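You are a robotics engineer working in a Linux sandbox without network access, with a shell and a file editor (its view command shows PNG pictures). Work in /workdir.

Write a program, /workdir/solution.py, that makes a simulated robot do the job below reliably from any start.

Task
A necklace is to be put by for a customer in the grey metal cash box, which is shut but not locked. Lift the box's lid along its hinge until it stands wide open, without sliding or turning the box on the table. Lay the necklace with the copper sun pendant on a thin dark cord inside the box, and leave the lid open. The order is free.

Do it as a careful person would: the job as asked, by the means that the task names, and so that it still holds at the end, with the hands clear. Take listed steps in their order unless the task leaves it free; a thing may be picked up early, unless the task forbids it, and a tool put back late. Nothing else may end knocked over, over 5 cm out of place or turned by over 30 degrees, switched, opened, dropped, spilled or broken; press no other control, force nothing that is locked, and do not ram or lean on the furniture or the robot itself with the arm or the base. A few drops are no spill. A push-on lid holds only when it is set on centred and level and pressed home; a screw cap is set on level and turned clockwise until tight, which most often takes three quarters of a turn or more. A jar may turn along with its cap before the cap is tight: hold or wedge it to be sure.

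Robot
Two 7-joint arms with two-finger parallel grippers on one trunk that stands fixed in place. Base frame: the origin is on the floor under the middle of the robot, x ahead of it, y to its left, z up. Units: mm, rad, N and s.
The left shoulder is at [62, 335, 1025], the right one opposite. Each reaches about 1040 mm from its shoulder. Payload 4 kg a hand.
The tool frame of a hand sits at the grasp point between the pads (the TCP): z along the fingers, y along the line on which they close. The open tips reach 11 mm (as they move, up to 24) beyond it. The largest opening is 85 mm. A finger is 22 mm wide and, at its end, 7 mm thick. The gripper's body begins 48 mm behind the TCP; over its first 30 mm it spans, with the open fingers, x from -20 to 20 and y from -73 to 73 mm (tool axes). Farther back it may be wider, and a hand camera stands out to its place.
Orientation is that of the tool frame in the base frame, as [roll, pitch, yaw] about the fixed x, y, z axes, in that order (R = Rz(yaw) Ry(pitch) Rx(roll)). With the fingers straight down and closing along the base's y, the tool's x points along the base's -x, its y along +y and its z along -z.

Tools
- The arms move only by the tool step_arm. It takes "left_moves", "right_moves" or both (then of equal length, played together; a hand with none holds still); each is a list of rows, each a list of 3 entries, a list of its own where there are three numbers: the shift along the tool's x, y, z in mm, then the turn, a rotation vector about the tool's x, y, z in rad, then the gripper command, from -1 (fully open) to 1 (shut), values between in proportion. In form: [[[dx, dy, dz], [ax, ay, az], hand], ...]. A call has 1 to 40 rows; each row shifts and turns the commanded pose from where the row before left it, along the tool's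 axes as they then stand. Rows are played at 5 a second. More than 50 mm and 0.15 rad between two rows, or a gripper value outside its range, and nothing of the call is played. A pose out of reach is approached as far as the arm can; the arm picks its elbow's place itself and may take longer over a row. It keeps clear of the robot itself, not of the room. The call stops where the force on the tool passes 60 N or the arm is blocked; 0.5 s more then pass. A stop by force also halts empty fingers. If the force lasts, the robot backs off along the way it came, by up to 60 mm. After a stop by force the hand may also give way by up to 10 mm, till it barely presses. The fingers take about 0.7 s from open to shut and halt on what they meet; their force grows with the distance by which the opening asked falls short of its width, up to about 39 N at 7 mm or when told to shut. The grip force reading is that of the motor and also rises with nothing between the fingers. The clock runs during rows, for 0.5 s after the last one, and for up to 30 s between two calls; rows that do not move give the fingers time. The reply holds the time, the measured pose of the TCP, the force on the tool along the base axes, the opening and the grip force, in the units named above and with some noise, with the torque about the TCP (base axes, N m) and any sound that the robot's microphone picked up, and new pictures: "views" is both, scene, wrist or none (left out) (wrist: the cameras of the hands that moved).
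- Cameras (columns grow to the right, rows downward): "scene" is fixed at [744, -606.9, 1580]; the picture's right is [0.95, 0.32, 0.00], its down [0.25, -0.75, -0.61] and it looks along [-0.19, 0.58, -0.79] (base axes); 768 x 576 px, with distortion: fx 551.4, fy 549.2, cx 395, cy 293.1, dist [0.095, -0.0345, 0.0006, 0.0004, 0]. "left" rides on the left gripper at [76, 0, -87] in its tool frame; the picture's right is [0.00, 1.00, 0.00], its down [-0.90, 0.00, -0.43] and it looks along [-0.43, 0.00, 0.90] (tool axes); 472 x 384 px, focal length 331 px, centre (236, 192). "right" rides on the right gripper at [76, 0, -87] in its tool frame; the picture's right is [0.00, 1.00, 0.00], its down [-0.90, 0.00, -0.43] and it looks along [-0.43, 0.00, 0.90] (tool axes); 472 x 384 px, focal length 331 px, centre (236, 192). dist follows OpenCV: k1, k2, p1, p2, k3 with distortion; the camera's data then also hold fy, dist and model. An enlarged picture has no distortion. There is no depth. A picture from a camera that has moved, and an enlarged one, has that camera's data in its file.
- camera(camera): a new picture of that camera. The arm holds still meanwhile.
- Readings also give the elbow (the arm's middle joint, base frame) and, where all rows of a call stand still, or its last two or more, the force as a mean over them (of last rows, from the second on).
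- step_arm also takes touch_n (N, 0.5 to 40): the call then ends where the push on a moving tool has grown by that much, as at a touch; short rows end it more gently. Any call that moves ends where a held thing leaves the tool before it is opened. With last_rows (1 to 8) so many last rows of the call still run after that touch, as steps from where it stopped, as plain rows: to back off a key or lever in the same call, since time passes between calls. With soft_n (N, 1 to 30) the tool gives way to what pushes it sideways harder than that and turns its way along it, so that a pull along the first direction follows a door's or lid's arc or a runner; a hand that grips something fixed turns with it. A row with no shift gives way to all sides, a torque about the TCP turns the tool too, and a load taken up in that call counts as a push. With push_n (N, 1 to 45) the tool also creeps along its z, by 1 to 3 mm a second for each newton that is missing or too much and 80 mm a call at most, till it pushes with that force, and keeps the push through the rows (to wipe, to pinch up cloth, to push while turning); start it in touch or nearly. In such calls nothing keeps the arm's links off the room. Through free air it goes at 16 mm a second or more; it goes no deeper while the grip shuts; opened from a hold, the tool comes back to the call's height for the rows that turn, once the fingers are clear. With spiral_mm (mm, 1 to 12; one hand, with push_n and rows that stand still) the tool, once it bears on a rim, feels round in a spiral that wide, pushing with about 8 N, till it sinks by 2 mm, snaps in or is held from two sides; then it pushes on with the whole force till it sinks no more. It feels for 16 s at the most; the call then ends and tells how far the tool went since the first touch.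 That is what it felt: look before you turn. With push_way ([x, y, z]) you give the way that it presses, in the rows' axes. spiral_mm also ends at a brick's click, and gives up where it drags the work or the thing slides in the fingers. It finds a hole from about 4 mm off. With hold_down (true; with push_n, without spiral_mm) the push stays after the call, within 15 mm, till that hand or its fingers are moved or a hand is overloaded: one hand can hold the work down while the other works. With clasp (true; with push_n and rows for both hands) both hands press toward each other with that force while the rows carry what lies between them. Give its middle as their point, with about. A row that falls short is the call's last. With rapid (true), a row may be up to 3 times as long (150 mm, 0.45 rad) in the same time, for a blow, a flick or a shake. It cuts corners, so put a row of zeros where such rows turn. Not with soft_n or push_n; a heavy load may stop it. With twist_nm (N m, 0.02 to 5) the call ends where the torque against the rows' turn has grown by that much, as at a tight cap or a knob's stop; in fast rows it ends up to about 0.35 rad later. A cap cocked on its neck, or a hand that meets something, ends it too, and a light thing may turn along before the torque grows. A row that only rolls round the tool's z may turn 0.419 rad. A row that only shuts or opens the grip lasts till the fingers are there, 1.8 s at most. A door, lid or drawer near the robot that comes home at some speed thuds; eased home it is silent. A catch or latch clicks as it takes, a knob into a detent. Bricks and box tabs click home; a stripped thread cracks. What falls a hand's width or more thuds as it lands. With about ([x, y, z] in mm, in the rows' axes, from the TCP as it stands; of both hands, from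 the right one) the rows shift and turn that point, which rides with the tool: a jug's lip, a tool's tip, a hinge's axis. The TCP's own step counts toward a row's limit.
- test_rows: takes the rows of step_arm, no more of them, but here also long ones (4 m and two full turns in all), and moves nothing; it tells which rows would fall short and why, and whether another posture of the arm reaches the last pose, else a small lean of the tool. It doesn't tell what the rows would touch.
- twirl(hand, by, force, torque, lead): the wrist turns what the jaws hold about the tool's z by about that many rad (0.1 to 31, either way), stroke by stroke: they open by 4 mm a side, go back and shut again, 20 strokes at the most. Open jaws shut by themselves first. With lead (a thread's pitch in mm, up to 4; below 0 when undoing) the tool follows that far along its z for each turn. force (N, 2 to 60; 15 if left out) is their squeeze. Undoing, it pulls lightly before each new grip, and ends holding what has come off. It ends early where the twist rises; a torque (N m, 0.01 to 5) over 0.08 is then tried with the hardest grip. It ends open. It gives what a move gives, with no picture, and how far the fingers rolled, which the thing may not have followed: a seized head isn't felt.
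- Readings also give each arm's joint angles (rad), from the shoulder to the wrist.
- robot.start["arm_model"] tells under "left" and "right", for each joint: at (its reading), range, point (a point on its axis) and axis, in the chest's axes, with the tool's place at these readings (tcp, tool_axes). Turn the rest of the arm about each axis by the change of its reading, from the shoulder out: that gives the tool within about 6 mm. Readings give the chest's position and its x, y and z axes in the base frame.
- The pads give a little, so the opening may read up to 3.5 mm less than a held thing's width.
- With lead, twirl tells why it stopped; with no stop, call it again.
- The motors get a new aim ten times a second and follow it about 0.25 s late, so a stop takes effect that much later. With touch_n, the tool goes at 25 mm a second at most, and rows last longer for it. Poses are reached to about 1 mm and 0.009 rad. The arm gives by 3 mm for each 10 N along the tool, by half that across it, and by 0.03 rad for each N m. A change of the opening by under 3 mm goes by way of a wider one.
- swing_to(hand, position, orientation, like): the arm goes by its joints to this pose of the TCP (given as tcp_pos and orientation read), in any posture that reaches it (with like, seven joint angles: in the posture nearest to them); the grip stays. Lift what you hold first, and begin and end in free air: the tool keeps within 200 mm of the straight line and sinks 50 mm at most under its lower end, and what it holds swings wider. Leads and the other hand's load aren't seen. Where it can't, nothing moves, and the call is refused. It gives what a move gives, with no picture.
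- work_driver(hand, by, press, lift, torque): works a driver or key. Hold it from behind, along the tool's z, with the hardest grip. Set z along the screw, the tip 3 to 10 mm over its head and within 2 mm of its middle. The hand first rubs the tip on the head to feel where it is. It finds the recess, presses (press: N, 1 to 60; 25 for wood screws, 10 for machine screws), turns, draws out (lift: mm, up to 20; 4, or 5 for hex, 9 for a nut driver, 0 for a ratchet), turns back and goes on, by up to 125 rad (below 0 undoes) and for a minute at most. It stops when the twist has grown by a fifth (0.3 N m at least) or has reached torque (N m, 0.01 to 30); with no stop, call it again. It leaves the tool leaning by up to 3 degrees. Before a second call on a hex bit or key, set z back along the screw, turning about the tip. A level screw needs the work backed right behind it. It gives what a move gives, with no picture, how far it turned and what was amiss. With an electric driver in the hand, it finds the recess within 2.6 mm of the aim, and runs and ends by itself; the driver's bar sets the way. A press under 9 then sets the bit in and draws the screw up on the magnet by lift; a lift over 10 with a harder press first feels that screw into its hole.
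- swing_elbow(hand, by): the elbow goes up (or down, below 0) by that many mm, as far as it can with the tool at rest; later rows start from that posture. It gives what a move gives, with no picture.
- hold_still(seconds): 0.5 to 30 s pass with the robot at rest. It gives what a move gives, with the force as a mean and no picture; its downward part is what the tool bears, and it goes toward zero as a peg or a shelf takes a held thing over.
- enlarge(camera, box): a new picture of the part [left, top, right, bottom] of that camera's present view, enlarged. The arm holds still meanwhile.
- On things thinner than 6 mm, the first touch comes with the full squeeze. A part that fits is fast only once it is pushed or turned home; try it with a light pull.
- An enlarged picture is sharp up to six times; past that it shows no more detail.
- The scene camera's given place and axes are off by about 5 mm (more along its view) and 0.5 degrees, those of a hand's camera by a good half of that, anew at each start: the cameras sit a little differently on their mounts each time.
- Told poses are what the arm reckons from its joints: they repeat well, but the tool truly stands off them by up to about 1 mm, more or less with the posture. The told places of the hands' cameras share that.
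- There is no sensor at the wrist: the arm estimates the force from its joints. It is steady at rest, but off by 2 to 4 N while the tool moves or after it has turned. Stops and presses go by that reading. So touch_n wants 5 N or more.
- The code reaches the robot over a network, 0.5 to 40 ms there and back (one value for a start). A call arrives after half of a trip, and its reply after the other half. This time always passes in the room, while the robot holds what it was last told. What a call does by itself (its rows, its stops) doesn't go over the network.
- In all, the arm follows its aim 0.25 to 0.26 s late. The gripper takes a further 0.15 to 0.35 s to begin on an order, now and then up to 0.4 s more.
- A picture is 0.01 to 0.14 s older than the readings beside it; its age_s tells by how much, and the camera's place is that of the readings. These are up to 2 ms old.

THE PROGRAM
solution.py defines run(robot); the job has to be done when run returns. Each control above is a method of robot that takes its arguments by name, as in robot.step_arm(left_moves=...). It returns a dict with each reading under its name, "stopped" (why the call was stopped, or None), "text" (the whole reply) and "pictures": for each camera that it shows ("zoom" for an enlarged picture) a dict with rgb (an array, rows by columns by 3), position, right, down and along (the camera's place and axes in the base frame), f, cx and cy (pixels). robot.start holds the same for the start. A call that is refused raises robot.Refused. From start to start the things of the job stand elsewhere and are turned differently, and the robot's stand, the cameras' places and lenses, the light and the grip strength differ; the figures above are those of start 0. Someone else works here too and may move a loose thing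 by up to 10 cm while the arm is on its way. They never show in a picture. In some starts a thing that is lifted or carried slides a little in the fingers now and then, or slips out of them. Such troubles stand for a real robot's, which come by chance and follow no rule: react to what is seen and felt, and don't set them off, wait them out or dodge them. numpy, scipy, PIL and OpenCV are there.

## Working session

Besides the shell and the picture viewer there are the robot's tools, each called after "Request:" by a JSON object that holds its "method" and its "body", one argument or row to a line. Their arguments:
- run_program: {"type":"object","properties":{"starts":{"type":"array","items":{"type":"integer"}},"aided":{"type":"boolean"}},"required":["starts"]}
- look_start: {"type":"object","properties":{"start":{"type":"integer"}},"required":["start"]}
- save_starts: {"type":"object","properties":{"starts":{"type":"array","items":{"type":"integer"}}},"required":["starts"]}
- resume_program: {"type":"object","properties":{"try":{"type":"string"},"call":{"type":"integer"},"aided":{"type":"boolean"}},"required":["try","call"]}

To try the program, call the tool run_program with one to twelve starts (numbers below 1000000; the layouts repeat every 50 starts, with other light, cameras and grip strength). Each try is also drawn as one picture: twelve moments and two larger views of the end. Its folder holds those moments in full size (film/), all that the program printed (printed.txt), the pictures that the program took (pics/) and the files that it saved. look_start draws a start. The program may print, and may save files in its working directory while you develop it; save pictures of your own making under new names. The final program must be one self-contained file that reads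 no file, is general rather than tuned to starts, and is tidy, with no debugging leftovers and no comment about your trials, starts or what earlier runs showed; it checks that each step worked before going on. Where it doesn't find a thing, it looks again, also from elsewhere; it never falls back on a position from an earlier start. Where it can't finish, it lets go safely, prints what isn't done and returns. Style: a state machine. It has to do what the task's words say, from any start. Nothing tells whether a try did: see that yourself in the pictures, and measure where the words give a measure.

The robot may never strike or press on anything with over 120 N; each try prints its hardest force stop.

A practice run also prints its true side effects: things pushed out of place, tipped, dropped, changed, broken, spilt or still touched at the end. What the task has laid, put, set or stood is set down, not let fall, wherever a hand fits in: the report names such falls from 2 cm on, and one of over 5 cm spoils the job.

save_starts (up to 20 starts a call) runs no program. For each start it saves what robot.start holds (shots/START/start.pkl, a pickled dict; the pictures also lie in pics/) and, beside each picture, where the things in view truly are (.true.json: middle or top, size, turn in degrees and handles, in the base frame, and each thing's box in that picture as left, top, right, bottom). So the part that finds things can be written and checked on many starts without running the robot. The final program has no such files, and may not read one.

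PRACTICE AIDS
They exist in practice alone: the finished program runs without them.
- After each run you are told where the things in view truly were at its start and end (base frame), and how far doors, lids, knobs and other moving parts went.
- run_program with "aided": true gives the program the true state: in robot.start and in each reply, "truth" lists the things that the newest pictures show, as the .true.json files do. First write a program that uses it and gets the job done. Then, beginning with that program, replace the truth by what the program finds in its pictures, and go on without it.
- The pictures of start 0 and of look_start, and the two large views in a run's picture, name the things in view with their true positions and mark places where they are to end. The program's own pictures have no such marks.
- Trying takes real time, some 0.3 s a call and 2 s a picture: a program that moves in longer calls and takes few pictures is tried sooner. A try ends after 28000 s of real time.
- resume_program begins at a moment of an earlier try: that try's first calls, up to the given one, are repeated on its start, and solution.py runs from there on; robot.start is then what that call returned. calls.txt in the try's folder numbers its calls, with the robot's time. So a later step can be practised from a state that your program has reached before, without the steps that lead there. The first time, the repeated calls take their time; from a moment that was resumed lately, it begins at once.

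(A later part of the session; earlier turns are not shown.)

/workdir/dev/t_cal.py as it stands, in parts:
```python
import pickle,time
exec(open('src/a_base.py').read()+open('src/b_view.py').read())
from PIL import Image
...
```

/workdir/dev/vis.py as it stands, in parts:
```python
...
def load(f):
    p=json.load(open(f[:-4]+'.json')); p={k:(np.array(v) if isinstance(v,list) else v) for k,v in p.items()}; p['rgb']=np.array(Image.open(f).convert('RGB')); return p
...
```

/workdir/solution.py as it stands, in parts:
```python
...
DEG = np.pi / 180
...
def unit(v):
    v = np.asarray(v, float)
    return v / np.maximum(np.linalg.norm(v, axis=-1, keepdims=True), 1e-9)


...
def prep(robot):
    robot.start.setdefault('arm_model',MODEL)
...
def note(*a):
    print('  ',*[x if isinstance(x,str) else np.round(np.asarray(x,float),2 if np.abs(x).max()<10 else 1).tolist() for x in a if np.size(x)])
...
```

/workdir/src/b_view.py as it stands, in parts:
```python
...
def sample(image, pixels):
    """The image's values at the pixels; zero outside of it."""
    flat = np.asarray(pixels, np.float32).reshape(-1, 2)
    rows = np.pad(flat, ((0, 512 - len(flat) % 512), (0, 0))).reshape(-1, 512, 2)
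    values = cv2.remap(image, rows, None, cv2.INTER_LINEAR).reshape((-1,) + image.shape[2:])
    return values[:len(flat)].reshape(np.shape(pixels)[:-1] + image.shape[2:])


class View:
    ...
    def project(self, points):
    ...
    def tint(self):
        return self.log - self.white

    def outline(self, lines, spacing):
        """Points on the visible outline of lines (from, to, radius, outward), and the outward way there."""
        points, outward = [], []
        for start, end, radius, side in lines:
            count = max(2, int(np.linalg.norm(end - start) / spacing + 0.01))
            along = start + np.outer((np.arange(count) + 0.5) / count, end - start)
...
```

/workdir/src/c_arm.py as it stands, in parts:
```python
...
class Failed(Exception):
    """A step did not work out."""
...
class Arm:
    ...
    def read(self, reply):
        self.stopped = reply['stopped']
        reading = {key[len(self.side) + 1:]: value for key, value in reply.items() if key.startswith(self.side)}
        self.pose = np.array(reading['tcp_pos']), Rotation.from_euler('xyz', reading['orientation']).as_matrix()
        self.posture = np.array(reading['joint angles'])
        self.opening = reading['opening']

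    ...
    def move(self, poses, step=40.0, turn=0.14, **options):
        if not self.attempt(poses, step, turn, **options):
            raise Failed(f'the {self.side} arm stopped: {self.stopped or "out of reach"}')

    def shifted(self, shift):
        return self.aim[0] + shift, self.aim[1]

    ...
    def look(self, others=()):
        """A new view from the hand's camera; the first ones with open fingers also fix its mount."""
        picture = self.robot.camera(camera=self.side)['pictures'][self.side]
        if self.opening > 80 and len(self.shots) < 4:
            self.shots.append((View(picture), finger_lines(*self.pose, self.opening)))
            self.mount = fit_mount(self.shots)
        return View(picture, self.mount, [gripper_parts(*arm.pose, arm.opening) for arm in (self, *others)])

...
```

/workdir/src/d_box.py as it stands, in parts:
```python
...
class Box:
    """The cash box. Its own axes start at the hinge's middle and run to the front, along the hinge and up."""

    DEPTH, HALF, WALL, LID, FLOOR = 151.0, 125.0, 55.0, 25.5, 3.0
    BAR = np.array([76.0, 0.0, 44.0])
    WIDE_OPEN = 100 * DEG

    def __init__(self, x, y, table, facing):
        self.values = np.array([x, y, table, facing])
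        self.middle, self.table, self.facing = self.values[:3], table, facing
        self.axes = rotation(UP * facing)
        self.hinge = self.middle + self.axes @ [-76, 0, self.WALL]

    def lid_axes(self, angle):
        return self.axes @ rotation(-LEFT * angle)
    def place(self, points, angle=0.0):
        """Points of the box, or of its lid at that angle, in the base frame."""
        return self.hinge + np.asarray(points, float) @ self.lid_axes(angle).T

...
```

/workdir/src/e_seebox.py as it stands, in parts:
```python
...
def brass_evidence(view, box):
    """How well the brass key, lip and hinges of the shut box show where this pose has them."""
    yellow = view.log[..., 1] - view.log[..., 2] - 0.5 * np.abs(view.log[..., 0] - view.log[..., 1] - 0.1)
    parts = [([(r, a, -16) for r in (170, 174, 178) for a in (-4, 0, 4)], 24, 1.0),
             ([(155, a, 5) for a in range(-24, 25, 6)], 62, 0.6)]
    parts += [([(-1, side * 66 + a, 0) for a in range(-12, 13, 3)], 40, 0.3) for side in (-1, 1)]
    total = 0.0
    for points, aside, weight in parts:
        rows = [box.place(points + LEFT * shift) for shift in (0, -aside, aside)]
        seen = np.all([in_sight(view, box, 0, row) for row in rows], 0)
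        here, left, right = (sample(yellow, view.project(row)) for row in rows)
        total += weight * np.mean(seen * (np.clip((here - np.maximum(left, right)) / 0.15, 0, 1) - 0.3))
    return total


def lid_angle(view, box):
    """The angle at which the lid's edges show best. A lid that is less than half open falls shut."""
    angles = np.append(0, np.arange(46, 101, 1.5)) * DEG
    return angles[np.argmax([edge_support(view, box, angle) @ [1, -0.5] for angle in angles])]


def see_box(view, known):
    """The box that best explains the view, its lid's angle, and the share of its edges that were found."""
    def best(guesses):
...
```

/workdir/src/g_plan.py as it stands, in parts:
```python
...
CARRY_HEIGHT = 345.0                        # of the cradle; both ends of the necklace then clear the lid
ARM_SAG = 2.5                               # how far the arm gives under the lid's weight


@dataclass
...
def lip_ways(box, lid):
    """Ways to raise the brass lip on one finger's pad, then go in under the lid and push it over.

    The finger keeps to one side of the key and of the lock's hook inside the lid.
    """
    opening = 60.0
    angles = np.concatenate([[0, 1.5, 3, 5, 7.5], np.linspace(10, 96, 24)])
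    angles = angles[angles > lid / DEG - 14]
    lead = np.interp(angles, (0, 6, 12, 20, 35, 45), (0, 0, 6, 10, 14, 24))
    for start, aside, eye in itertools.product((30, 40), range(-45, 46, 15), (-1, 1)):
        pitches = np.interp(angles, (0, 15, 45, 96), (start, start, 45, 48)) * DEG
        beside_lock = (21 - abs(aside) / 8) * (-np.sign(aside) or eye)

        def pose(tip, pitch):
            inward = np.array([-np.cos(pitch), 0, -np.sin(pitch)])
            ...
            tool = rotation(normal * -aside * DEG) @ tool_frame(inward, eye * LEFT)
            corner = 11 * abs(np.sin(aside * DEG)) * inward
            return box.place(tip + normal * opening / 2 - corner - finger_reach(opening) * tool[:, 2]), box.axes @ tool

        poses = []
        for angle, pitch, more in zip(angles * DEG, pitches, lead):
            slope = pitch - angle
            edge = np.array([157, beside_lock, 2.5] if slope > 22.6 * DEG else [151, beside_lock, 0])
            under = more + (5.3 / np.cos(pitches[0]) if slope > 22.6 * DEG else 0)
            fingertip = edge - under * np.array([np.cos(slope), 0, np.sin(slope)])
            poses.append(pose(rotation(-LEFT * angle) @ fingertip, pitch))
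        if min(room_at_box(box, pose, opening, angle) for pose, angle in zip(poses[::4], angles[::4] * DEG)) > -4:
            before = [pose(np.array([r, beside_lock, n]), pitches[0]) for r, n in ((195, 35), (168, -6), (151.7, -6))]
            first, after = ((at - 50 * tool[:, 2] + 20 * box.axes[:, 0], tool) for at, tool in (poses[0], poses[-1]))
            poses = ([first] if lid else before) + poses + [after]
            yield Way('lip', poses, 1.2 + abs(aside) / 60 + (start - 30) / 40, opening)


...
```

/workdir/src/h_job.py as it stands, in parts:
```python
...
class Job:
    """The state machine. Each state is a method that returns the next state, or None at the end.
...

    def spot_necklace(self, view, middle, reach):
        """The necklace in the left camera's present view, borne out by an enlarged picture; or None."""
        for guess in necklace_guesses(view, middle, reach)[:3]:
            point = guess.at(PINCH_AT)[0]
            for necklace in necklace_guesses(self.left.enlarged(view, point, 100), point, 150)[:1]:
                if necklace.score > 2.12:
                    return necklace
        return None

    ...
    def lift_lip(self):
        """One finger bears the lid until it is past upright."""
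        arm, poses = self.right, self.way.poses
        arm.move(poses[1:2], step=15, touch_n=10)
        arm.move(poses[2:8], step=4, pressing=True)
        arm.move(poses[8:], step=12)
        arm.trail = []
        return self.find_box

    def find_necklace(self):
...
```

```bash
cd /workdir; python3 - <<'EOF'
import re
def sub(f,a,b):
    s=open(f).read(); assert s.count(a)==1,(f,a,s.count(a)); open(f,'w').write(s.replace(a,b))
sub('src/b_view.py','''        return self.log - self.white
''','''        return self.log - self.white

    @cached_property
    def yellow(self):
        red, green, blue = np.moveaxis(self.log, 2, 0)
        return green - blue - 0.5 * np.abs(red - green - 0.1)
''')
sub('src/d_box.py','''    BAR = np.array([76.0, 0.0, 44.0])
''','''    BAR = np.array([76.0, 0.0, 44.0])
    LIP = [(155, along, 5) for along in range(-24, 25, 2)]
''')
sub('src/e_seebox.py','''    yellow = view.log[..., 1] - view.log[..., 2] - 0.5 * np.abs(view.log[..., 0] - view.log[..., 1] - 0.1)
    parts = [([(r, a, -16) for r in (170, 174, 178) for a in (-4, 0, 4)], 24, 1.0),
             ([(155, a, 5) for a in range(-24, 25, 6)], 62, 0.6)]
''','''    parts = [([(r, a, -16) for r in (170, 174, 178) for a in (-4, 0, 4)], 24, 1.0), (Box.LIP, 62, 0.6)]
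''')
sub('src/e_seebox.py','sample(yellow, view.project(row))','sample(view.yellow, view.project(row))')
sub('src/e_seebox.py','''    return total


def lid_angle''','''    return total


def lip_contrast(view, box, angle):
    """How much yellower the lip of a lid at about that angle shows than what is above and below it."""
    yellow = np.array([sample(view.yellow, view.project(box.place(Box.LIP, angle + 0.6 * DEG * k))).mean()
                       for k in range(-9, 10)])
    return (yellow[6:-6] - np.maximum(yellow[:-12], yellow[12:])).max()


def lid_angle''')
sub('src/c_arm.py','''        self.posture = np.array(reading['joint angles'])
''','''        self.posture, self.force = np.array(reading['joint angles']), np.array(reading['force'])
''')
sub('src/g_plan.py','''ARM_SAG = 2.5                               # how far the arm gives under the lid's weight
''','''ARM_SAG = 2.5                               # how far the arm gives under the lid's weight
AJAR = 7.5 * DEG                            # from here on a finger fits in under the lid
''')
sub('src/g_plan.py','[0, 1.5, 3, 5, 7.5]','[0, 1.5, 3, 5, AJAR / DEG]')
sub('src/g_plan.py','5.3 / np.cos','7.3 / np.cos')
sub('src/g_plan.py','(151.7, -6)','(149.7, -6)')
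sub('src/h_job.py','''        """One finger bears the lid until it is past upright."""
        arm, poses = self.right, self.way.poses
        arm.move(poses[1:2], step=15, touch_n=10)
        arm.move(poses[2:8], step=4, pressing=True)
        arm.move(poses[8:], step=12)
        arm.trail = []
        return self.find_box
''','''        """One finger bears the lid until it is past upright. A finger that misses the lip goes in a little deeper."""
        arm = self.right
        for deeper in (0, 1.5, 3):
            poses = [(position - deeper * self.box.axes[:, 0], tool) for position, tool in self.way.poses]
            arm.move(poses[1:2], step=15, touch_n=10)
            arm.move(poses[2:3] * 4, step=4, pressing=True)
            unloaded = arm.force
            arm.move(poses[3:7] + poses[7:8] * 4, step=4, pressing=True)
            if self.lid or self.bears_lid(arm.force - unloaded):
                arm.move(poses[8:], step=12)
                arm.trail = []
                return self.find_box
            print('lift_lip: the lid has not come up with the finger')
            arm.move([arm.shifted(16 * self.box.axes[:, 0])], step=8)
            arm.trail = [(poses[0], arm.width)]
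        raise Failed('the finger does not catch the lip')
''')
sub('src/h_job.py','''    def spot_necklace(self''','''    def bears_lid(self, load):
        """Whether the lid stands ajar on the right finger, by its weight and by where its lip shows."""
        weight = load @ self.box.axes @ unit([1, 0, -1.7])
        return weight / 3 + lip_contrast(self.look(self.right), self.box, AJAR) / 0.12 > 1

    def spot_necklace(self''')
EOF
cat > dev/x10.py <<'EOF'
_b=Job.bears_lid
def b(self,load):
    note('bear',load@self.box.axes@unit([1,0,-1.7]),lip_contrast(self.look(self.right),self.box,AJAR)); return _b(self,load)
Job.bears_lid=b
OUT=0
class T(Job):
    def lift_lip(self):
        note('lip',self.way.rank)
        self.way.poses=[(p+OUT*self.box.axes[:,0],R) for p,R in self.way.poses]
        return super().lift_lip()
    def find_necklace(self):
        self.laid=True
def run(robot):
    prep(robot); T(robot).run()
EOF
cat src/*.py > solution.py; python3 dev/lint.py; awk 'length>120' solution.py; sh dev/build.sh dev/x10.py
```

```text
arity solve 254
1425 lines
```

Request:
{"method": "run_program", "body": {
  "starts": [330019,350013,340001,360007,370008,380010,380026,380027,380028,380031,380035,380036]
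}}

```text
start 330019: the program ran to its end; ended at 56 s after 29 calls; force stops 0; side effects: none; picture: runs/071_start330019/film.png
truly, at the start (base frame, mm): lid of the cash box middle [624.0, -358.0, 828.0], turned to -0.0 degrees (shut 0.0, open 100.0); copper sun necklace middle [691.0, 284.0, 753.0], turned -90.0 degrees; cash box middle [620.0, -358.0, 777.0], turned -94.0 degrees; malachite sun pendant middle [585.0, 28.0, 758.0], turned -90.0 degrees; lapis sun pendant middle [585.0, -27.0, 758.0], turned -90.0 degrees; turquoise shell pendant middle [580.0, 82.0, 757.0], turned -90.0 degrees; linen liner middle [602.0, -2.0, 754.0], turned -90.0 degrees; drop charm middle [577.0, 113.0, 756.0], turned -90.0 degrees; cash box key middle [553.0, -361.0, 785.0], turned to 90.0 degrees (shut 0.0, open 90.0); dolphin charm middle [586.0, 103.0, 756.0], turned -90.0 degrees; green stone pendant middle [581.0, 135.0, 759.0], turned -90.0 degrees; shell charm middle [602.0, 98.0, 756.0], turned -90.0 degrees; garnet sun pendant middle [625.0, 0.0, 758.0], turned -90.0 degrees; linen liner middle [602.0, 100.0, 753.0], turned -90.0 degrees; copper sun charm middle [616.0, 85.0, 758.0], turned -90.0 degrees; fish bead middle [626.0, 62.0, 757.0], turned -90.0 degrees
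truly, at the end (base frame, mm): lid of the cash box middle [737.0, -365.0, 878.0], turned to 100.0 degrees (shut 0.0, open 100.0); copper sun necklace middle [691.0, 284.0, 753.0], turned -90.0 degrees; open cash box top [625.0, -358.0, 753.0], turned -94.0 degrees; cash box middle [621.0, -358.0, 777.0], turned -94.0 degrees; oval hoop earring middle [688.0, 328.0, 752.0], turned -90.0 degrees; oval hoop earring middle [691.0, 309.0, 752.0], turned -90.0 degrees; large hoop earring middle [691.0, 363.0, 751.0], turned -90.0 degrees; oblong hoop earring middle [723.0, 329.0, 751.0], turned -90.0 degrees; thick hoop earring middle [726.0, 360.0, 752.0], turned -90.0 degrees; oblong hoop earring middle [726.0, 314.0, 751.0], turned -90.0 degrees; wire heart earring middle [634.0, 318.0, 753.0], turned -90.0 degrees; thick hoop earring middle [719.0, 380.0, 752.0], turned -90.0 degrees; large hoop earring middle [692.0, 387.0, 751.0], turned -90.0 degrees; wire heart earring middle [633.0, 353.0, 752.0], turned -90.0 degrees; round hoop earring middle [751.0, 358.0, 752.0], turned -90.0 degrees; round hoop earring middle [746.0, 375.0, 752.0], turned -90.0 degrees
truly, parts that move: lid of the cash box turns from 0 (shut) to 100 (open) degrees: -0 at the start, -0 to 100 on the way, 100 at the end; cash box key turns from 0 (shut) to 90 (open) degrees: 90 at the start, 90 to 90 on the way, 90 at the end
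   lip 1.95
   bear 3.15 0.16

start 350013: the program ran to its end; ended at 51 s after 29 calls; force stops 0; side effects: none; picture: runs/071_start350013/film.png
truly, at the start (base frame, mm): lid of the cash box middle [747.0, -358.0, 828.0], turned to -0.0 degrees (shut 0.0, open 100.0); copper sun necklace middle [791.0, 284.0, 753.0], turned -90.0 degrees; cash box middle [744.0, -360.0, 777.0], turned -58.0 degrees; cash box key middle [691.0, -401.0, 785.0], turned to 90.0 degrees (shut 0.0, open 90.0); turquoise shell pendant middle [680.0, 82.0, 757.0], turned -90.0 degrees; malachite sun pendant middle [685.0, 28.0, 758.0], turned -90.0 degrees; drop charm middle [677.0, 113.0, 756.0], turned -90.0 degrees; dolphin charm middle [686.0, 103.0, 756.0], turned -90.0 degrees; green stone pendant middle [681.0, 135.0, 759.0], turned -90.0 degrees; shell charm middle [702.0, 98.0, 756.0], turned -90.0 degrees; lapis sun pendant middle [685.0, -27.0, 758.0], turned -90.0 degrees; linen liner middle [702.0, 100.0, 753.0], turned -90.0 degrees; seahorse charm middle [709.0, 108.0, 758.0], turned -90.0 degrees; linen liner middle [702.0, -2.0, 754.0], turned -90.0 degrees; copper sun charm middle [716.0, 85.0, 758.0], turned -90.0 degrees; fish bead middle [726.0, 62.0, 757.0], turned -90.0 degrees
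truly, at the end (base frame, mm): lid of the cash box middle [843.0, -298.0, 878.0], turned to 100.0 degrees (shut 0.0, open 100.0); copper sun necklace middle [791.0, 284.0, 753.0], turned -90.0 degrees; open cash box top [748.0, -357.0, 753.0], turned -58.0 degrees; cash box middle [745.0, -359.0, 777.0], turned -58.0 degrees; beaded ring earring middle [684.0, 328.0, 752.0], turned -90.0 degrees; beaded ring earring middle [683.0, 355.0, 752.0], turned -90.0 degrees; wire heart earring middle [734.0, 318.0, 753.0], turned -90.0 degrees; wire heart earring middle [733.0, 353.0, 752.0], turned -90.0 degrees; fluted hoop earring middle [686.0, 410.0, 751.0], turned -90.0 degrees; rose quartz earring middle [743.0, 405.0, 754.0], turned -90.0 degrees; cash box key middle [691.0, -401.0, 785.0], turned to 90.0 degrees (shut 0.0, open 90.0); oval hoop earring middle [788.0, 328.0, 752.0], turned -90.0 degrees; oval hoop earring middle [791.0, 309.0, 752.0], turned -90.0 degrees; large hoop earring middle [791.0, 363.0, 751.0], turned -90.0 degrees; fluted hoop earring middle [688.0, 441.0, 751.0], turned -90.0 degrees; large hoop earring middle [792.0, 387.0, 751.0], turned -90.0 degrees
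truly, parts that move: lid of the cash box turns from 0 (shut) to 100 (open) degrees: -0 at the start, -0 to 100 on the way, 100 at the end; cash box key turns from 0 (shut) to 90 (open) degrees: 90 at the start, 90 to 90 on the way, 90 at the end
   lip 1.2
   bear 1.83 0.35

start 340001: the program ran to its end; ended at 43 s after 28 calls; force stops 0; side effects: none; picture: runs/071_start340001/film.png
truly, at the start (base frame, mm): lid of the cash box middle [633.0, -314.0, 828.0], turned to -0.0 degrees (shut 0.0, open 100.0); copper sun necklace middle [691.0, 234.0, 753.0], turned -90.0 degrees; cash box middle [630.0, -315.0, 777.0], turned -74.0 degrees; turquoise shell pendant middle [580.0, 32.0, 757.0], turned -90.0 degrees; cash box key middle [567.0, -341.0, 785.0], turned to 90.0 degrees (shut 0.0, open 90.0); drop charm middle [577.0, 63.0, 756.0], turned -90.0 degrees; green stone pendant middle [581.0, 85.0, 759.0], turned -90.0 degrees; dolphin charm middle [586.0, 53.0, 756.0], turned -90.0 degrees; shell charm middle [602.0, 48.0, 756.0], turned -90.0 degrees; seahorse charm middle [609.0, 58.0, 758.0], turned -90.0 degrees; linen liner middle [602.0, 50.0, 753.0], turned -90.0 degrees; copper sun charm middle [616.0, 35.0, 758.0], turned -90.0 degrees; malachite sun pendant middle [585.0, -22.0, 758.0], turned -90.0 degrees; lapis pendant middle [622.0, 82.0, 758.0], turned -90.0 degrees; fish bead middle [626.0, 12.0, 757.0], turned -90.0 degrees; enamel charm middle [641.0, 28.0, 756.0], turned -90.0 degrees
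truly, at the end (base frame, mm): lid of the cash box middle [742.0, -283.0, 878.0], turned to 100.0 degrees (shut 0.0, open 100.0); copper sun necklace middle [691.0, 234.0, 753.0], turned -90.0 degrees; open cash box top [635.0, -314.0, 753.0], turned -74.0 degrees; cash box middle [630.0, -315.0, 777.0], turned -74.0 degrees; large hoop earring middle [692.0, 337.0, 751.0], turned -90.0 degrees; large hoop earring middle [690.0, 313.0, 751.0], turned -90.0 degrees; thick hoop earring middle [719.0, 330.0, 752.0], turned -90.0 degrees; rose quartz earring middle [643.0, 355.0, 754.0], turned -90.0 degrees; thick hoop earring middle [726.0, 310.0, 752.0], turned -90.0 degrees; round hoop earring middle [746.0, 325.0, 752.0], turned -90.0 degrees; oval hoop earring middle [688.0, 278.0, 752.0], turned -90.0 degrees; wire heart earring middle [700.0, 395.0, 752.0], turned -90.0 degrees; wire heart earring middle [633.0, 303.0, 752.0], turned -90.0 degrees; oblong hoop earring middle [723.0, 279.0, 751.0], turned -90.0 degrees; round hoop earring middle [751.0, 308.0, 752.0], turned -90.0 degrees; citrine earring middle [758.0, 376.0, 753.0], turned -90.0 degrees
truly, parts that move: lid of the cash box turns from 0 (shut) to 100 (open) degrees: -0 at the start, -0 to 100 on the way, 100 at the end; cash box key turns from 0 (shut) to 90 (open) degrees: 90 at the start, 90 to 90 on the way, 90 at the end
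   lip 1.7
   bear 1.73 0.43

start 360007: the program ran to its end; ended at 53 s after 28 calls; force stops 0; side effects: none; picture: runs/071_start360007/film.png
truly, at the start (base frame, mm): lid of the cash box middle [753.0, -295.0, 828.0], turned to -0.0 degrees (shut 0.0, open 100.0); copper sun necklace middle [791.0, 234.0, 753.0], turned -90.0 degrees; cash box middle [750.0, -296.0, 777.0], turned -75.0 degrees; cash box key middle [687.0, -321.0, 785.0], turned to 90.0 degrees (shut 0.0, open 90.0); green stone pendant middle [681.0, 85.0, 759.0], turned -90.0 degrees; drop charm middle [677.0, 63.0, 756.0], turned -90.0 degrees; turquoise shell pendant middle [680.0, 32.0, 757.0], turned -90.0 degrees; dolphin charm middle [686.0, 53.0, 756.0], turned -90.0 degrees; shell charm middle [702.0, 48.0, 756.0], turned -90.0 degrees; malachite sun pendant middle [685.0, -22.0, 758.0], turned -90.0 degrees; linen liner middle [702.0, 50.0, 753.0], turned -90.0 degrees; copper bangle middle [697.0, 150.0, 756.0], turned -90.0 degrees; seahorse charm middle [709.0, 58.0, 758.0], turned -90.0 degrees; linen liner middle [702.0, 152.0, 754.0], turned -90.0 degrees; lapis pendant middle [722.0, 82.0, 758.0], turned -90.0 degrees; copper sun charm middle [716.0, 35.0, 758.0], turned -90.0 degrees
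truly, at the end (base frame, mm): lid of the cash box middle [862.0, -265.0, 878.0], turned to 100.0 degrees (shut 0.0, open 100.0); copper sun necklace middle [791.0, 234.0, 753.0], turned -90.0 degrees; open cash box top [755.0, -295.0, 753.0], turned -74.0 degrees; cash box middle [751.0, -296.0, 777.0], turned -74.0 degrees; beaded ring earring middle [683.0, 305.0, 752.0], turned -90.0 degrees; fluted hoop earring middle [686.0, 360.0, 751.0], turned -90.0 degrees; rose quartz earring middle [743.0, 355.0, 754.0], turned -90.0 degrees; wire heart earring middle [733.0, 303.0, 752.0], turned -90.0 degrees; beaded ring earring middle [684.0, 278.0, 752.0], turned -90.0 degrees; fluted hoop earring middle [688.0, 391.0, 751.0], turned -90.0 degrees; wire heart earring middle [734.0, 268.0, 753.0], turned -90.0 degrees; rose quartz earring middle [736.0, 408.0, 754.0], turned -90.0 degrees; cash box key middle [688.0, -321.0, 785.0], turned to 90.0 degrees (shut 0.0, open 90.0); large hoop earring middle [792.0, 337.0, 751.0], turned -90.0 degrees; large hoop earring middle [790.0, 313.0, 751.0], turned -90.0 degrees; oval hoop earring middle [788.0, 278.0, 752.0], turned -90.0 degrees
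truly, parts that move: lid of the cash box turns from 0 (shut) to 100 (open) degrees: -0 at the start, -0 to 100 on the way, 100 at the end; cash box key turns from 0 (shut) to 90 (open) degrees: 90 at the start, 90 to 90 on the way, 90 at the end
   lip 1.45
   bear 2.36 0.43

start 370008: the program ran to its end; ended at 48 s after 30 calls; force stops 0; side effects: none; picture: runs/071_start370008/film.png
truly, at the start (base frame, mm): lid of the cash box middle [789.0, -227.0, 828.0], turned to -0.0 degrees (shut 0.0, open 100.0); copper sun necklace middle [791.0, 334.0, 753.0], turned -90.0 degrees; cash box middle [785.0, -227.0, 777.0], turned -86.0 degrees; turquoise shell pendant middle [680.0, 132.0, 757.0], turned -90.0 degrees; malachite sun pendant middle [685.0, 78.0, 758.0], turned -90.0 degrees; drop charm middle [677.0, 163.0, 756.0], turned -90.0 degrees; malachite stone charm middle [695.0, 117.0, 757.0], turned -90.0 degrees; dolphin charm middle [686.0, 153.0, 756.0], turned -90.0 degrees; lapis sun pendant middle [685.0, 23.0, 758.0], turned -90.0 degrees; green stone pendant middle [681.0, 185.0, 759.0], turned -90.0 degrees; shell charm middle [702.0, 148.0, 756.0], turned -90.0 degrees; linen liner middle [702.0, 48.0, 754.0], turned -90.0 degrees; linen liner middle [702.0, 150.0, 753.0], turned -90.0 degrees; seahorse charm middle [709.0, 158.0, 758.0], turned -90.0 degrees; copper sun charm middle [716.0, 135.0, 758.0], turned -90.0 degrees; fish bead middle [726.0, 112.0, 757.0], turned -90.0 degrees
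truly, at the end (base frame, mm): lid of the cash box middle [902.0, -220.0, 878.0], turned to 100.0 degrees (shut 0.0, open 100.0); copper sun necklace middle [791.0, 334.0, 753.0], turned -90.0 degrees; open cash box top [791.0, -227.0, 753.0], turned -86.0 degrees; cash box middle [786.0, -227.0, 777.0], turned -86.0 degrees; beaded ring earring middle [684.0, 378.0, 752.0], turned -90.0 degrees; wire heart earring middle [734.0, 368.0, 753.0], turned -90.0 degrees; copper bangle middle [697.0, 250.0, 756.0], turned -90.0 degrees; beaded ring earring middle [683.0, 405.0, 752.0], turned -90.0 degrees; linen liner middle [702.0, 252.0, 754.0], turned -90.0 degrees; cash box key middle [719.0, -239.0, 785.0], turned to 90.0 degrees (shut 0.0, open 90.0); wide plain copper ring middle [777.0, 251.0, 765.0], turned -90.0 degrees; wire heart earring middle [733.0, 403.0, 752.0], turned -90.0 degrees; jasper copper ring middle [790.0, 275.0, 757.0], turned -90.0 degrees; oval hoop earring middle [791.0, 359.0, 752.0], turned -90.0 degrees; oval hoop earring middle [788.0, 378.0, 752.0], turned -90.0 degrees; rose quartz earring middle [743.0, 455.0, 754.0], turned -90.0 degrees
truly, parts that move: lid of the cash box turns from 0 (shut) to 100 (open) degrees: -0 at the start, -0 to 100 on the way, 100 at the end; cash box key turns from 0 (shut) to 90 (open) degrees: 90 at the start, 90 to 90 on the way, 90 at the end
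   lip 1.2
   bear 1.48 0.32

start 380010: the program ran to its end; ended at 57 s after 29 calls; force stops 0; side effects: none; picture: runs/071_start380010/film.png
truly, at the start (base frame, mm): lid of the cash box middle [695.0, -291.0, 828.0], turned to -0.0 degrees (shut 0.0, open 100.0); copper sun necklace middle [741.0, 234.0, 753.0], turned -90.0 degrees; cash box middle [692.0, -293.0, 777.0], turned -66.0 degrees; cash box key middle [633.0, -326.0, 785.0], turned to 90.0 degrees (shut 0.0, open 90.0); green stone pendant middle [631.0, 85.0, 759.0], turned -90.0 degrees; drop charm middle [627.0, 63.0, 756.0], turned -90.0 degrees; turquoise shell pendant middle [630.0, 32.0, 757.0], turned -90.0 degrees; dolphin charm middle [636.0, 53.0, 756.0], turned -90.0 degrees; copper bangle middle [647.0, 150.0, 756.0], turned -90.0 degrees; linen liner middle [652.0, 153.0, 754.0], turned -90.0 degrees; shell charm middle [652.0, 48.0, 756.0], turned -90.0 degrees; seahorse charm middle [659.0, 58.0, 758.0], turned -90.0 degrees; linen liner middle [652.0, 50.0, 753.0], turned -90.0 degrees; lapis pendant middle [672.0, 82.0, 758.0], turned -90.0 degrees; malachite sun pendant middle [635.0, -22.0, 758.0], turned -90.0 degrees; copper sun charm middle [666.0, 36.0, 758.0], turned -90.0 degrees
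truly, at the end (base frame, mm): lid of the cash box middle [798.0, -246.0, 878.0], turned to 100.0 degrees (shut 0.0, open 100.0); copper sun necklace middle [741.0, 234.0, 753.0], turned -90.0 degrees; open cash box top [696.0, -291.0, 753.0], turned -66.0 degrees; cash box middle [692.0, -293.0, 777.0], turned -66.0 degrees; rose quartz earring middle [693.0, 355.0, 754.0], turned -90.0 degrees; wire heart earring middle [683.0, 303.0, 752.0], turned -90.0 degrees; large hoop earring middle [742.0, 337.0, 751.0], turned -90.0 degrees; large hoop earring middle [740.0, 313.0, 751.0], turned -90.0 degrees; wire heart earring middle [684.0, 268.0, 753.0], turned -90.0 degrees; rose quartz earring middle [686.0, 409.0, 754.0], turned -90.0 degrees; fluted hoop earring middle [636.0, 360.0, 751.0], turned -90.0 degrees; beaded ring earring middle [633.0, 305.0, 752.0], turned -90.0 degrees; oval hoop earring middle [738.0, 278.0, 752.0], turned -90.0 degrees; fluted hoop earring middle [638.0, 392.0, 751.0], turned -90.0 degrees; cash box key middle [633.0, -326.0, 785.0], turned to 90.0 degrees (shut 0.0, open 90.0); thick hoop earring middle [769.0, 330.0, 752.0], turned -90.0 degrees
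truly, parts that move: lid of the cash box turns from 0 (shut) to 100 (open) degrees: -0 at the start, -0 to 100 on the way, 100 at the end; cash box key turns from 0 (shut) to 90 (open) degrees: 90 at the start, 90 to 90 on the way, 90 at the end
   lip 1.45
   bear 0.79 0.44

start 380026: the program ran to its end; ended at 59 s after 30 calls; force stops 0; side effects: none; picture: runs/071_start380026/film.png
truly, at the start (base frame, mm): lid of the cash box middle [658.0, -301.0, 828.0], turned to -0.0 degrees (shut 0.0, open 100.0); copper sun necklace middle [741.0, 284.0, 753.0], turned -90.0 degrees; cash box middle [654.0, -301.0, 777.0], turned -91.0 degrees; cash box key middle [587.0, -306.0, 785.0], turned to 90.0 degrees (shut 0.0, open 90.0); turquoise shell pendant middle [630.0, 82.0, 757.0], turned -90.0 degrees; malachite sun pendant middle [635.0, 28.0, 758.0], turned -90.0 degrees; lapis sun pendant middle [635.0, -27.0, 758.0], turned -90.0 degrees; drop charm middle [627.0, 113.0, 756.0], turned -90.0 degrees; dolphin charm middle [636.0, 103.0, 756.0], turned -90.0 degrees; malachite stone charm middle [645.0, 67.0, 757.0], turned -90.0 degrees; green stone pendant middle [631.0, 135.0, 759.0], turned -90.0 degrees; linen liner middle [652.0, -2.0, 754.0], turned -90.0 degrees; shell charm middle [652.0, 98.0, 756.0], turned -90.0 degrees; linen liner middle [652.0, 100.0, 753.0], turned -90.0 degrees; seahorse charm middle [659.0, 108.0, 758.0], turned -90.0 degrees; copper sun charm middle [666.0, 86.0, 758.0], turned -90.0 degrees
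truly, at the end (base frame, mm): lid of the cash box middle [771.0, -303.0, 878.0], turned to 100.0 degrees (shut 0.0, open 100.0); copper sun necklace middle [741.0, 284.0, 753.0], turned -90.0 degrees; open cash box top [660.0, -301.0, 753.0], turned -91.0 degrees; cash box middle [655.0, -301.0, 777.0], turned -91.0 degrees; wire heart earring middle [684.0, 318.0, 753.0], turned -90.0 degrees; wire heart earring middle [683.0, 353.0, 752.0], turned -90.0 degrees; oval hoop earring middle [738.0, 328.0, 752.0], turned -90.0 degrees; oval hoop earring middle [741.0, 309.0, 752.0], turned -90.0 degrees; beaded ring earring middle [634.0, 328.0, 752.0], turned -90.0 degrees; rose quartz earring middle [693.0, 405.0, 754.0], turned -90.0 degrees; large hoop earring middle [740.0, 363.0, 751.0], turned -90.0 degrees; beaded ring earring middle [633.0, 355.0, 752.0], turned -90.0 degrees; large hoop earring middle [742.0, 387.0, 751.0], turned -90.0 degrees; cash box key middle [588.0, -307.0, 785.0], turned to 90.0 degrees (shut 0.0, open 90.0); oblong hoop earring middle [773.0, 329.0, 751.0], turned -90.0 degrees; oblong hoop earring middle [776.0, 314.0, 751.0], turned -90.0 degrees
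truly, parts that move: lid of the cash box turns from 0 (shut) to 100 (open) degrees: -0 at the start, -0 to 100 on the way, 100 at the end; cash box key turns from 0 (shut) to 90 (open) degrees: 90 at the start, 90 to 90 on the way, 90 at the end
   lip 1.95
   bear 1.47 0.37

start 380027: the program ran to its end; ended at 53 s after 29 calls; force stops 0; side effects: none; picture: runs/071_start380027/film.png
truly, at the start (base frame, mm): lid of the cash box middle [605.0, -333.0, 828.0], turned to -0.0 degrees (shut 0.0, open 100.0); copper sun necklace middle [691.0, 334.0, 753.0], turned -90.0 degrees; cash box middle [601.0, -333.0, 777.0], turned -87.0 degrees; lapis sun pendant middle [585.0, 23.0, 758.0], turned -90.0 degrees; malachite sun pendant middle [585.0, 78.0, 758.0], turned -90.0 degrees; linen liner middle [602.0, 48.0, 754.0], turned -90.0 degrees; garnet sun pendant middle [625.0, 50.0, 758.0], turned -90.0 degrees; cash box key middle [535.0, -344.0, 785.0], turned to 90.0 degrees (shut 0.0, open 90.0); turquoise shell pendant middle [580.0, 132.0, 757.0], turned -90.0 degrees; fish bead middle [626.0, 112.0, 757.0], turned -90.0 degrees; copper sun charm middle [616.0, 136.0, 758.0], turned -90.0 degrees; dolphin charm middle [586.0, 153.0, 756.0], turned -90.0 degrees; shell charm middle [602.0, 148.0, 756.0], turned -90.0 degrees; enamel charm middle [641.0, 128.0, 756.0], turned -90.0 degrees; linen liner middle [602.0, 150.0, 753.0], turned -90.0 degrees; drop charm middle [577.0, 163.0, 756.0], turned -90.0 degrees
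truly, at the end (base frame, mm): lid of the cash box middle [718.0, -327.0, 878.0], turned to 100.0 degrees (shut 0.0, open 100.0); copper sun necklace middle [691.0, 334.0, 753.0], turned -90.0 degrees; open cash box top [607.0, -333.0, 753.0], turned -87.0 degrees; cash box middle [602.0, -333.0, 777.0], turned -87.0 degrees; carnelian copper ring middle [738.0, 263.0, 766.0], turned -91.0 degrees; wide plain copper ring middle [677.0, 251.0, 765.0], turned -90.0 degrees; jasper copper ring middle [690.0, 276.0, 757.0], turned -90.0 degrees; oval hoop earring middle [691.0, 359.0, 752.0], turned -90.0 degrees; narrow plain copper ring middle [751.0, 283.0, 760.0], turned -90.0 degrees; oval hoop earring middle [688.0, 378.0, 752.0], turned -90.0 degrees; oblong hoop earring middle [726.0, 364.0, 751.0], turned -90.0 degrees; moonstone silver ring middle [716.0, 261.0, 757.0], turned -90.0 degrees; carnelian earring middle [794.0, 266.0, 772.0], turned -90.0 degrees; wire heart earring middle [634.0, 368.0, 753.0], turned -90.0 degrees; oblong hoop earring middle [723.0, 379.0, 751.0], turned -90.0 degrees; amethyst copper ring middle [697.0, 248.0, 757.0], turned -90.0 degrees
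truly, parts that move: lid of the cash box turns from 0 (shut) to 100 (open) degrees: -0 at the start, -0 to 100 on the way, 100 at the end; cash box key turns from 0 (shut) to 90 (open) degrees: 90 at the start, 90 to 90 on the way, 90 at the end
   lip 1.95
   bear -0.02 0.45

start 380028: the program ran to its end; ended at 53 s after 29 calls; force stops 0; side effects: none; picture: runs/071_start380028/film.png
truly, at the start (base frame, mm): lid of the cash box middle [713.0, -281.0, 828.0], turned to -0.0 degrees (shut 0.0, open 100.0); copper sun necklace middle [741.0, 284.0, 753.0], turned -90.0 degrees; cash box middle [710.0, -282.0, 777.0], turned -69.0 degrees; drop charm middle [627.0, 113.0, 756.0], turned -90.0 degrees; green stone pendant middle [631.0, 135.0, 759.0], turned -90.0 degrees; turquoise shell pendant middle [630.0, 82.0, 757.0], turned -90.0 degrees; dolphin charm middle [636.0, 103.0, 756.0], turned -90.0 degrees; cash box key middle [650.0, -313.0, 785.0], turned to 90.0 degrees (shut 0.0, open 90.0); malachite sun pendant middle [635.0, 28.0, 758.0], turned -90.0 degrees; shell charm middle [652.0, 98.0, 756.0], turned -90.0 degrees; linen liner middle [652.0, 100.0, 753.0], turned -90.0 degrees; seahorse charm middle [659.0, 108.0, 758.0], turned -90.0 degrees; copper bangle middle [647.0, 200.0, 756.0], turned -90.0 degrees; copper sun charm middle [666.0, 85.0, 758.0], turned -90.0 degrees; lapis pendant middle [672.0, 132.0, 758.0], turned -90.0 degrees; linen liner middle [652.0, 202.0, 754.0], turned -90.0 degrees
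truly, at the end (base frame, mm): lid of the cash box middle [818.0, -239.0, 878.0], turned to 100.0 degrees (shut 0.0, open 100.0); copper sun necklace middle [741.0, 284.0, 753.0], turned -90.0 degrees; open cash box top [714.0, -280.0, 753.0], turned -69.0 degrees; cash box middle [710.0, -282.0, 777.0], turned -69.0 degrees; wire heart earring middle [684.0, 318.0, 753.0], turned -90.0 degrees; wire heart earring middle [683.0, 353.0, 752.0], turned -90.0 degrees; oval hoop earring middle [738.0, 328.0, 752.0], turned -90.0 degrees; beaded ring earring middle [634.0, 328.0, 752.0], turned -90.0 degrees; rose quartz earring middle [693.0, 405.0, 754.0], turned -90.0 degrees; beaded ring earring middle [633.0, 355.0, 752.0], turned -90.0 degrees; oval hoop earring middle [741.0, 309.0, 752.0], turned -90.0 degrees; large hoop earring middle [741.0, 363.0, 751.0], turned -90.0 degrees; large hoop earring middle [742.0, 387.0, 751.0], turned -90.0 degrees; cash box key middle [650.0, -313.0, 785.0], turned to 90.0 degrees (shut 0.0, open 90.0); oblong hoop earring middle [773.0, 329.0, 751.0], turned -90.0 degrees; thick hoop earring middle [776.0, 360.0, 752.0], turned -90.0 degrees
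truly, parts that move: lid of the cash box turns from 0 (shut) to 100 (open) degrees: -0 at the start, -0 to 100 on the way, 100 at the end; cash box key turns from 0 (shut) to 90 (open) degrees: 90 at the start, 90 to 90 on the way, 90 at the end
   lip 1.45
   bear 4.32 0.38

start 380031: the program ran to its end; ended at 48 s after 27 calls; force stops 0; side effects: none; picture: runs/071_start380031/film.png
truly, at the start (base frame, mm): lid of the cash box middle [713.0, -298.0, 828.0], turned to -0.0 degrees (shut 0.0, open 100.0); copper sun necklace middle [741.0, 334.0, 753.0], turned -90.0 degrees; cash box middle [709.0, -298.0, 777.0], turned -89.0 degrees; turquoise shell pendant middle [630.0, 132.0, 757.0], turned -90.0 degrees; malachite sun pendant middle [635.0, 78.0, 758.0], turned -90.0 degrees; lapis sun pendant middle [635.0, 23.0, 758.0], turned -90.0 degrees; drop charm middle [627.0, 163.0, 756.0], turned -90.0 degrees; dolphin charm middle [636.0, 153.0, 756.0], turned -90.0 degrees; green stone pendant middle [631.0, 185.0, 759.0], turned -90.0 degrees; linen liner middle [652.0, 48.0, 754.0], turned -90.0 degrees; shell charm middle [652.0, 148.0, 756.0], turned -90.0 degrees; linen liner middle [652.0, 150.0, 753.0], turned -90.0 degrees; seahorse charm middle [659.0, 158.0, 758.0], turned -90.0 degrees; copper sun charm middle [666.0, 135.0, 758.0], turned -90.0 degrees; fish bead middle [676.0, 112.0, 757.0], turned -90.0 degrees; garnet sun pendant middle [675.0, 50.0, 758.0], turned -90.0 degrees
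truly, at the end (base frame, mm): lid of the cash box middle [828.0, -297.0, 878.0], turned to 100.0 degrees (shut 0.0, open 100.0); copper sun necklace middle [741.0, 334.0, 753.0], turned -90.0 degrees; open cash box top [717.0, -298.0, 753.0], turned -89.0 degrees; cash box middle [712.0, -298.0, 777.0], turned -89.0 degrees; wire heart earring middle [684.0, 368.0, 753.0], turned -90.0 degrees; wide plain copper ring middle [727.0, 251.0, 765.0], turned -90.0 degrees; jasper copper ring middle [740.0, 275.0, 757.0], turned -90.0 degrees; oval hoop earring middle [741.0, 359.0, 752.0], turned -90.0 degrees; oval hoop earring middle [738.0, 378.0, 752.0], turned -90.0 degrees; beaded ring earring middle [634.0, 378.0, 752.0], turned -90.0 degrees; wire heart earring middle [683.0, 403.0, 752.0], turned -90.0 degrees; copper bangle middle [647.0, 250.0, 756.0], turned -90.0 degrees; carnelian copper ring middle [788.0, 263.0, 766.0], turned -91.0 degrees; linen liner middle [652.0, 252.0, 754.0], turned -90.0 degrees; cash box key middle [645.0, -306.0, 785.0], turned to 90.0 degrees (shut 0.0, open 90.0); amethyst copper ring middle [747.0, 248.0, 757.0], turned -90.0 degrees
truly, parts that move: lid of the cash box turns from 0 (shut) to 100 (open) degrees: -0 at the start, -0 to 100 on the way, 100 at the end; cash box key turns from 0 (shut) to 90 (open) degrees: 90 at the start, 90 to 90 on the way, 90 at the end
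   lip 1.7
   bear 1.85 0.22

start 380035: the program ran to its end; ended at 51 s after 28 calls; force stops 0; side effects: none; picture: runs/071_start380035/film.png
truly, at the start (base frame, mm): lid of the cash box middle [742.0, -417.0, 828.0], turned to -0.0 degrees (shut 0.0, open 100.0); copper sun necklace middle [791.0, 284.0, 753.0], turned -90.0 degrees; cash box middle [740.0, -419.0, 777.0], turned -47.0 degrees; cash box key middle [695.0, -470.0, 785.0], turned to 90.0 degrees (shut 0.0, open 90.0)
truly, at the end (base frame, mm): lid of the cash box middle [825.0, -340.0, 878.0], turned to 100.0 degrees (shut 0.0, open 100.0); copper sun necklace middle [791.0, 284.0, 753.0], turned -90.0 degrees; open cash box top [743.0, -416.0, 753.0], turned -48.0 degrees; cash box middle [740.0, -419.0, 777.0], turned -48.0 degrees; beaded ring earring middle [684.0, 328.0, 752.0], turned -90.0 degrees; beaded ring earring middle [683.0, 355.0, 752.0], turned -90.0 degrees; wire heart earring middle [734.0, 318.0, 753.0], turned -90.0 degrees; wire heart earring middle [733.0, 353.0, 752.0], turned -90.0 degrees; rose quartz earring middle [743.0, 405.0, 754.0], turned -90.0 degrees; fluted hoop earring middle [686.0, 410.0, 751.0], turned -90.0 degrees; cash box key middle [695.0, -469.0, 785.0], turned to 90.0 degrees (shut 0.0, open 90.0); oval hoop earring middle [788.0, 328.0, 752.0], turned -90.0 degrees; oval hoop earring middle [791.0, 309.0, 752.0], turned -90.0 degrees; large hoop earring middle [791.0, 363.0, 751.0], turned -90.0 degrees; fluted hoop earring middle [688.0, 441.0, 751.0], turned -90.0 degrees; copper bangle middle [697.0, 200.0, 756.0], turned -90.0 degrees
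truly, parts that move: lid of the cash box turns from 0 (shut) to 100 (open) degrees: -0 at the start, -0 to 100 on the way, 100 at the end; cash box key turns from 0 (shut) to 90 (open) degrees: 90 at the start, 90 to 90 on the way, 90 at the end
   lip 1.2
   bear 2.0 0.34

start 380036: the program ran to its end; ended at 42 s after 27 calls; force stops 0; side effects: none; picture: runs/071_start380036/film.png
truly, at the start (base frame, mm): lid of the cash box middle [675.0, -185.0, 828.0], turned to -0.0 degrees (shut 0.0, open 100.0); copper sun necklace middle [741.0, 334.0, 753.0], turned -90.0 degrees; cash box middle [672.0, -184.0, 777.0], turned -104.0 degrees; green stone pendant middle [631.0, 185.0, 759.0], turned -90.0 degrees; drop charm middle [627.0, 163.0, 756.0], turned -90.0 degrees; turquoise shell pendant middle [630.0, 132.0, 757.0], turned -90.0 degrees; dolphin charm middle [636.0, 153.0, 756.0], turned -90.0 degrees; shell charm middle [652.0, 148.0, 756.0], turned -90.0 degrees; copper bangle middle [647.0, 250.0, 756.0], turned -90.0 degrees; seahorse charm middle [659.0, 158.0, 758.0], turned -90.0 degrees; linen liner middle [652.0, 150.0, 753.0], turned -90.0 degrees; lapis pendant middle [672.0, 182.0, 758.0], turned -90.0 degrees; linen liner middle [652.0, 252.0, 754.0], turned -90.0 degrees; copper sun charm middle [666.0, 135.0, 758.0], turned -90.0 degrees; malachite sun pendant middle [635.0, 78.0, 758.0], turned -90.0 degrees; fish bead middle [676.0, 112.0, 757.0], turned -90.0 degrees
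truly, at the end (base frame, mm): lid of the cash box middle [785.0, -213.0, 878.0], turned to 100.0 degrees (shut 0.0, open 100.0); copper sun necklace middle [741.0, 334.0, 753.0], turned -90.0 degrees; open cash box top [677.0, -186.0, 753.0], turned -104.0 degrees; cash box middle [673.0, -185.0, 777.0], turned -104.0 degrees; wire heart earring middle [684.0, 368.0, 753.0], turned -90.0 degrees; wide plain copper ring middle [727.0, 251.0, 765.0], turned -90.0 degrees; jasper copper ring middle [740.0, 275.0, 757.0], turned -90.0 degrees; oval hoop earring middle [741.0, 359.0, 752.0], turned -90.0 degrees; oval hoop earring middle [738.0, 378.0, 752.0], turned -90.0 degrees; beaded ring earring middle [634.0, 378.0, 752.0], turned -90.0 degrees; wire heart earring middle [683.0, 403.0, 752.0], turned -90.0 degrees; copper bangle middle [647.0, 250.0, 756.0], turned -90.0 degrees; linen liner middle [652.0, 252.0, 754.0], turned -90.0 degrees; carnelian copper ring middle [788.0, 263.0, 766.0], turned -91.0 degrees; amethyst copper ring middle [747.0, 248.0, 757.0], turned -90.0 degrees; cash box key middle [606.0, -175.0, 785.0], turned to 90.0 degrees (shut 0.0, open 90.0)
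truly, parts that move: lid of the cash box turns from 0 (shut) to 100 (open) degrees: -0 at the start, -0 to 100 on the way, 100 at the end; cash box key turns from 0 (shut) to 90 (open) degrees: 90 at the start, 90 to 90 on the way, 90 at the end
   lip 1.37
   bear -0.43 0.33
```

```bash
cd /workdir; python3 - <<'EOF'
def sub(f,a,b):
    s=open(f).read(); assert s.count(a)==1,(f,a,s.count(a)); open(f,'w').write(s.replace(a,b))
sub('src/g_plan.py','7.3 / np.cos','6.3 / np.cos')
sub('src/g_plan.py','(149.7, -6)','(150.7, -6)')
sub('src/h_job.py','''            arm.move(poses[1:2], step=15, touch_n=10)
            arm.move(poses[2:3] * 4, step=4, pressing=True)
            unloaded = arm.force
            arm.move(poses[3:7] + poses[7:8] * 4, step=4, pressing=True)
''','''            arm.move(poses[1:2] * 4, step=15, touch_n=10)
            unloaded = arm.force
            arm.move(poses[2:7] + poses[7:8] * 4, step=4, pressing=True)
''')
sub('src/h_job.py','(0, 1.5, 3):','(0, 2, 4):')
EOF
sed -i 's/^OUT=0/OUT=4.5/' dev/x10.py; sh dev/build.sh dev/x10.py
```

```text
(no output)
```

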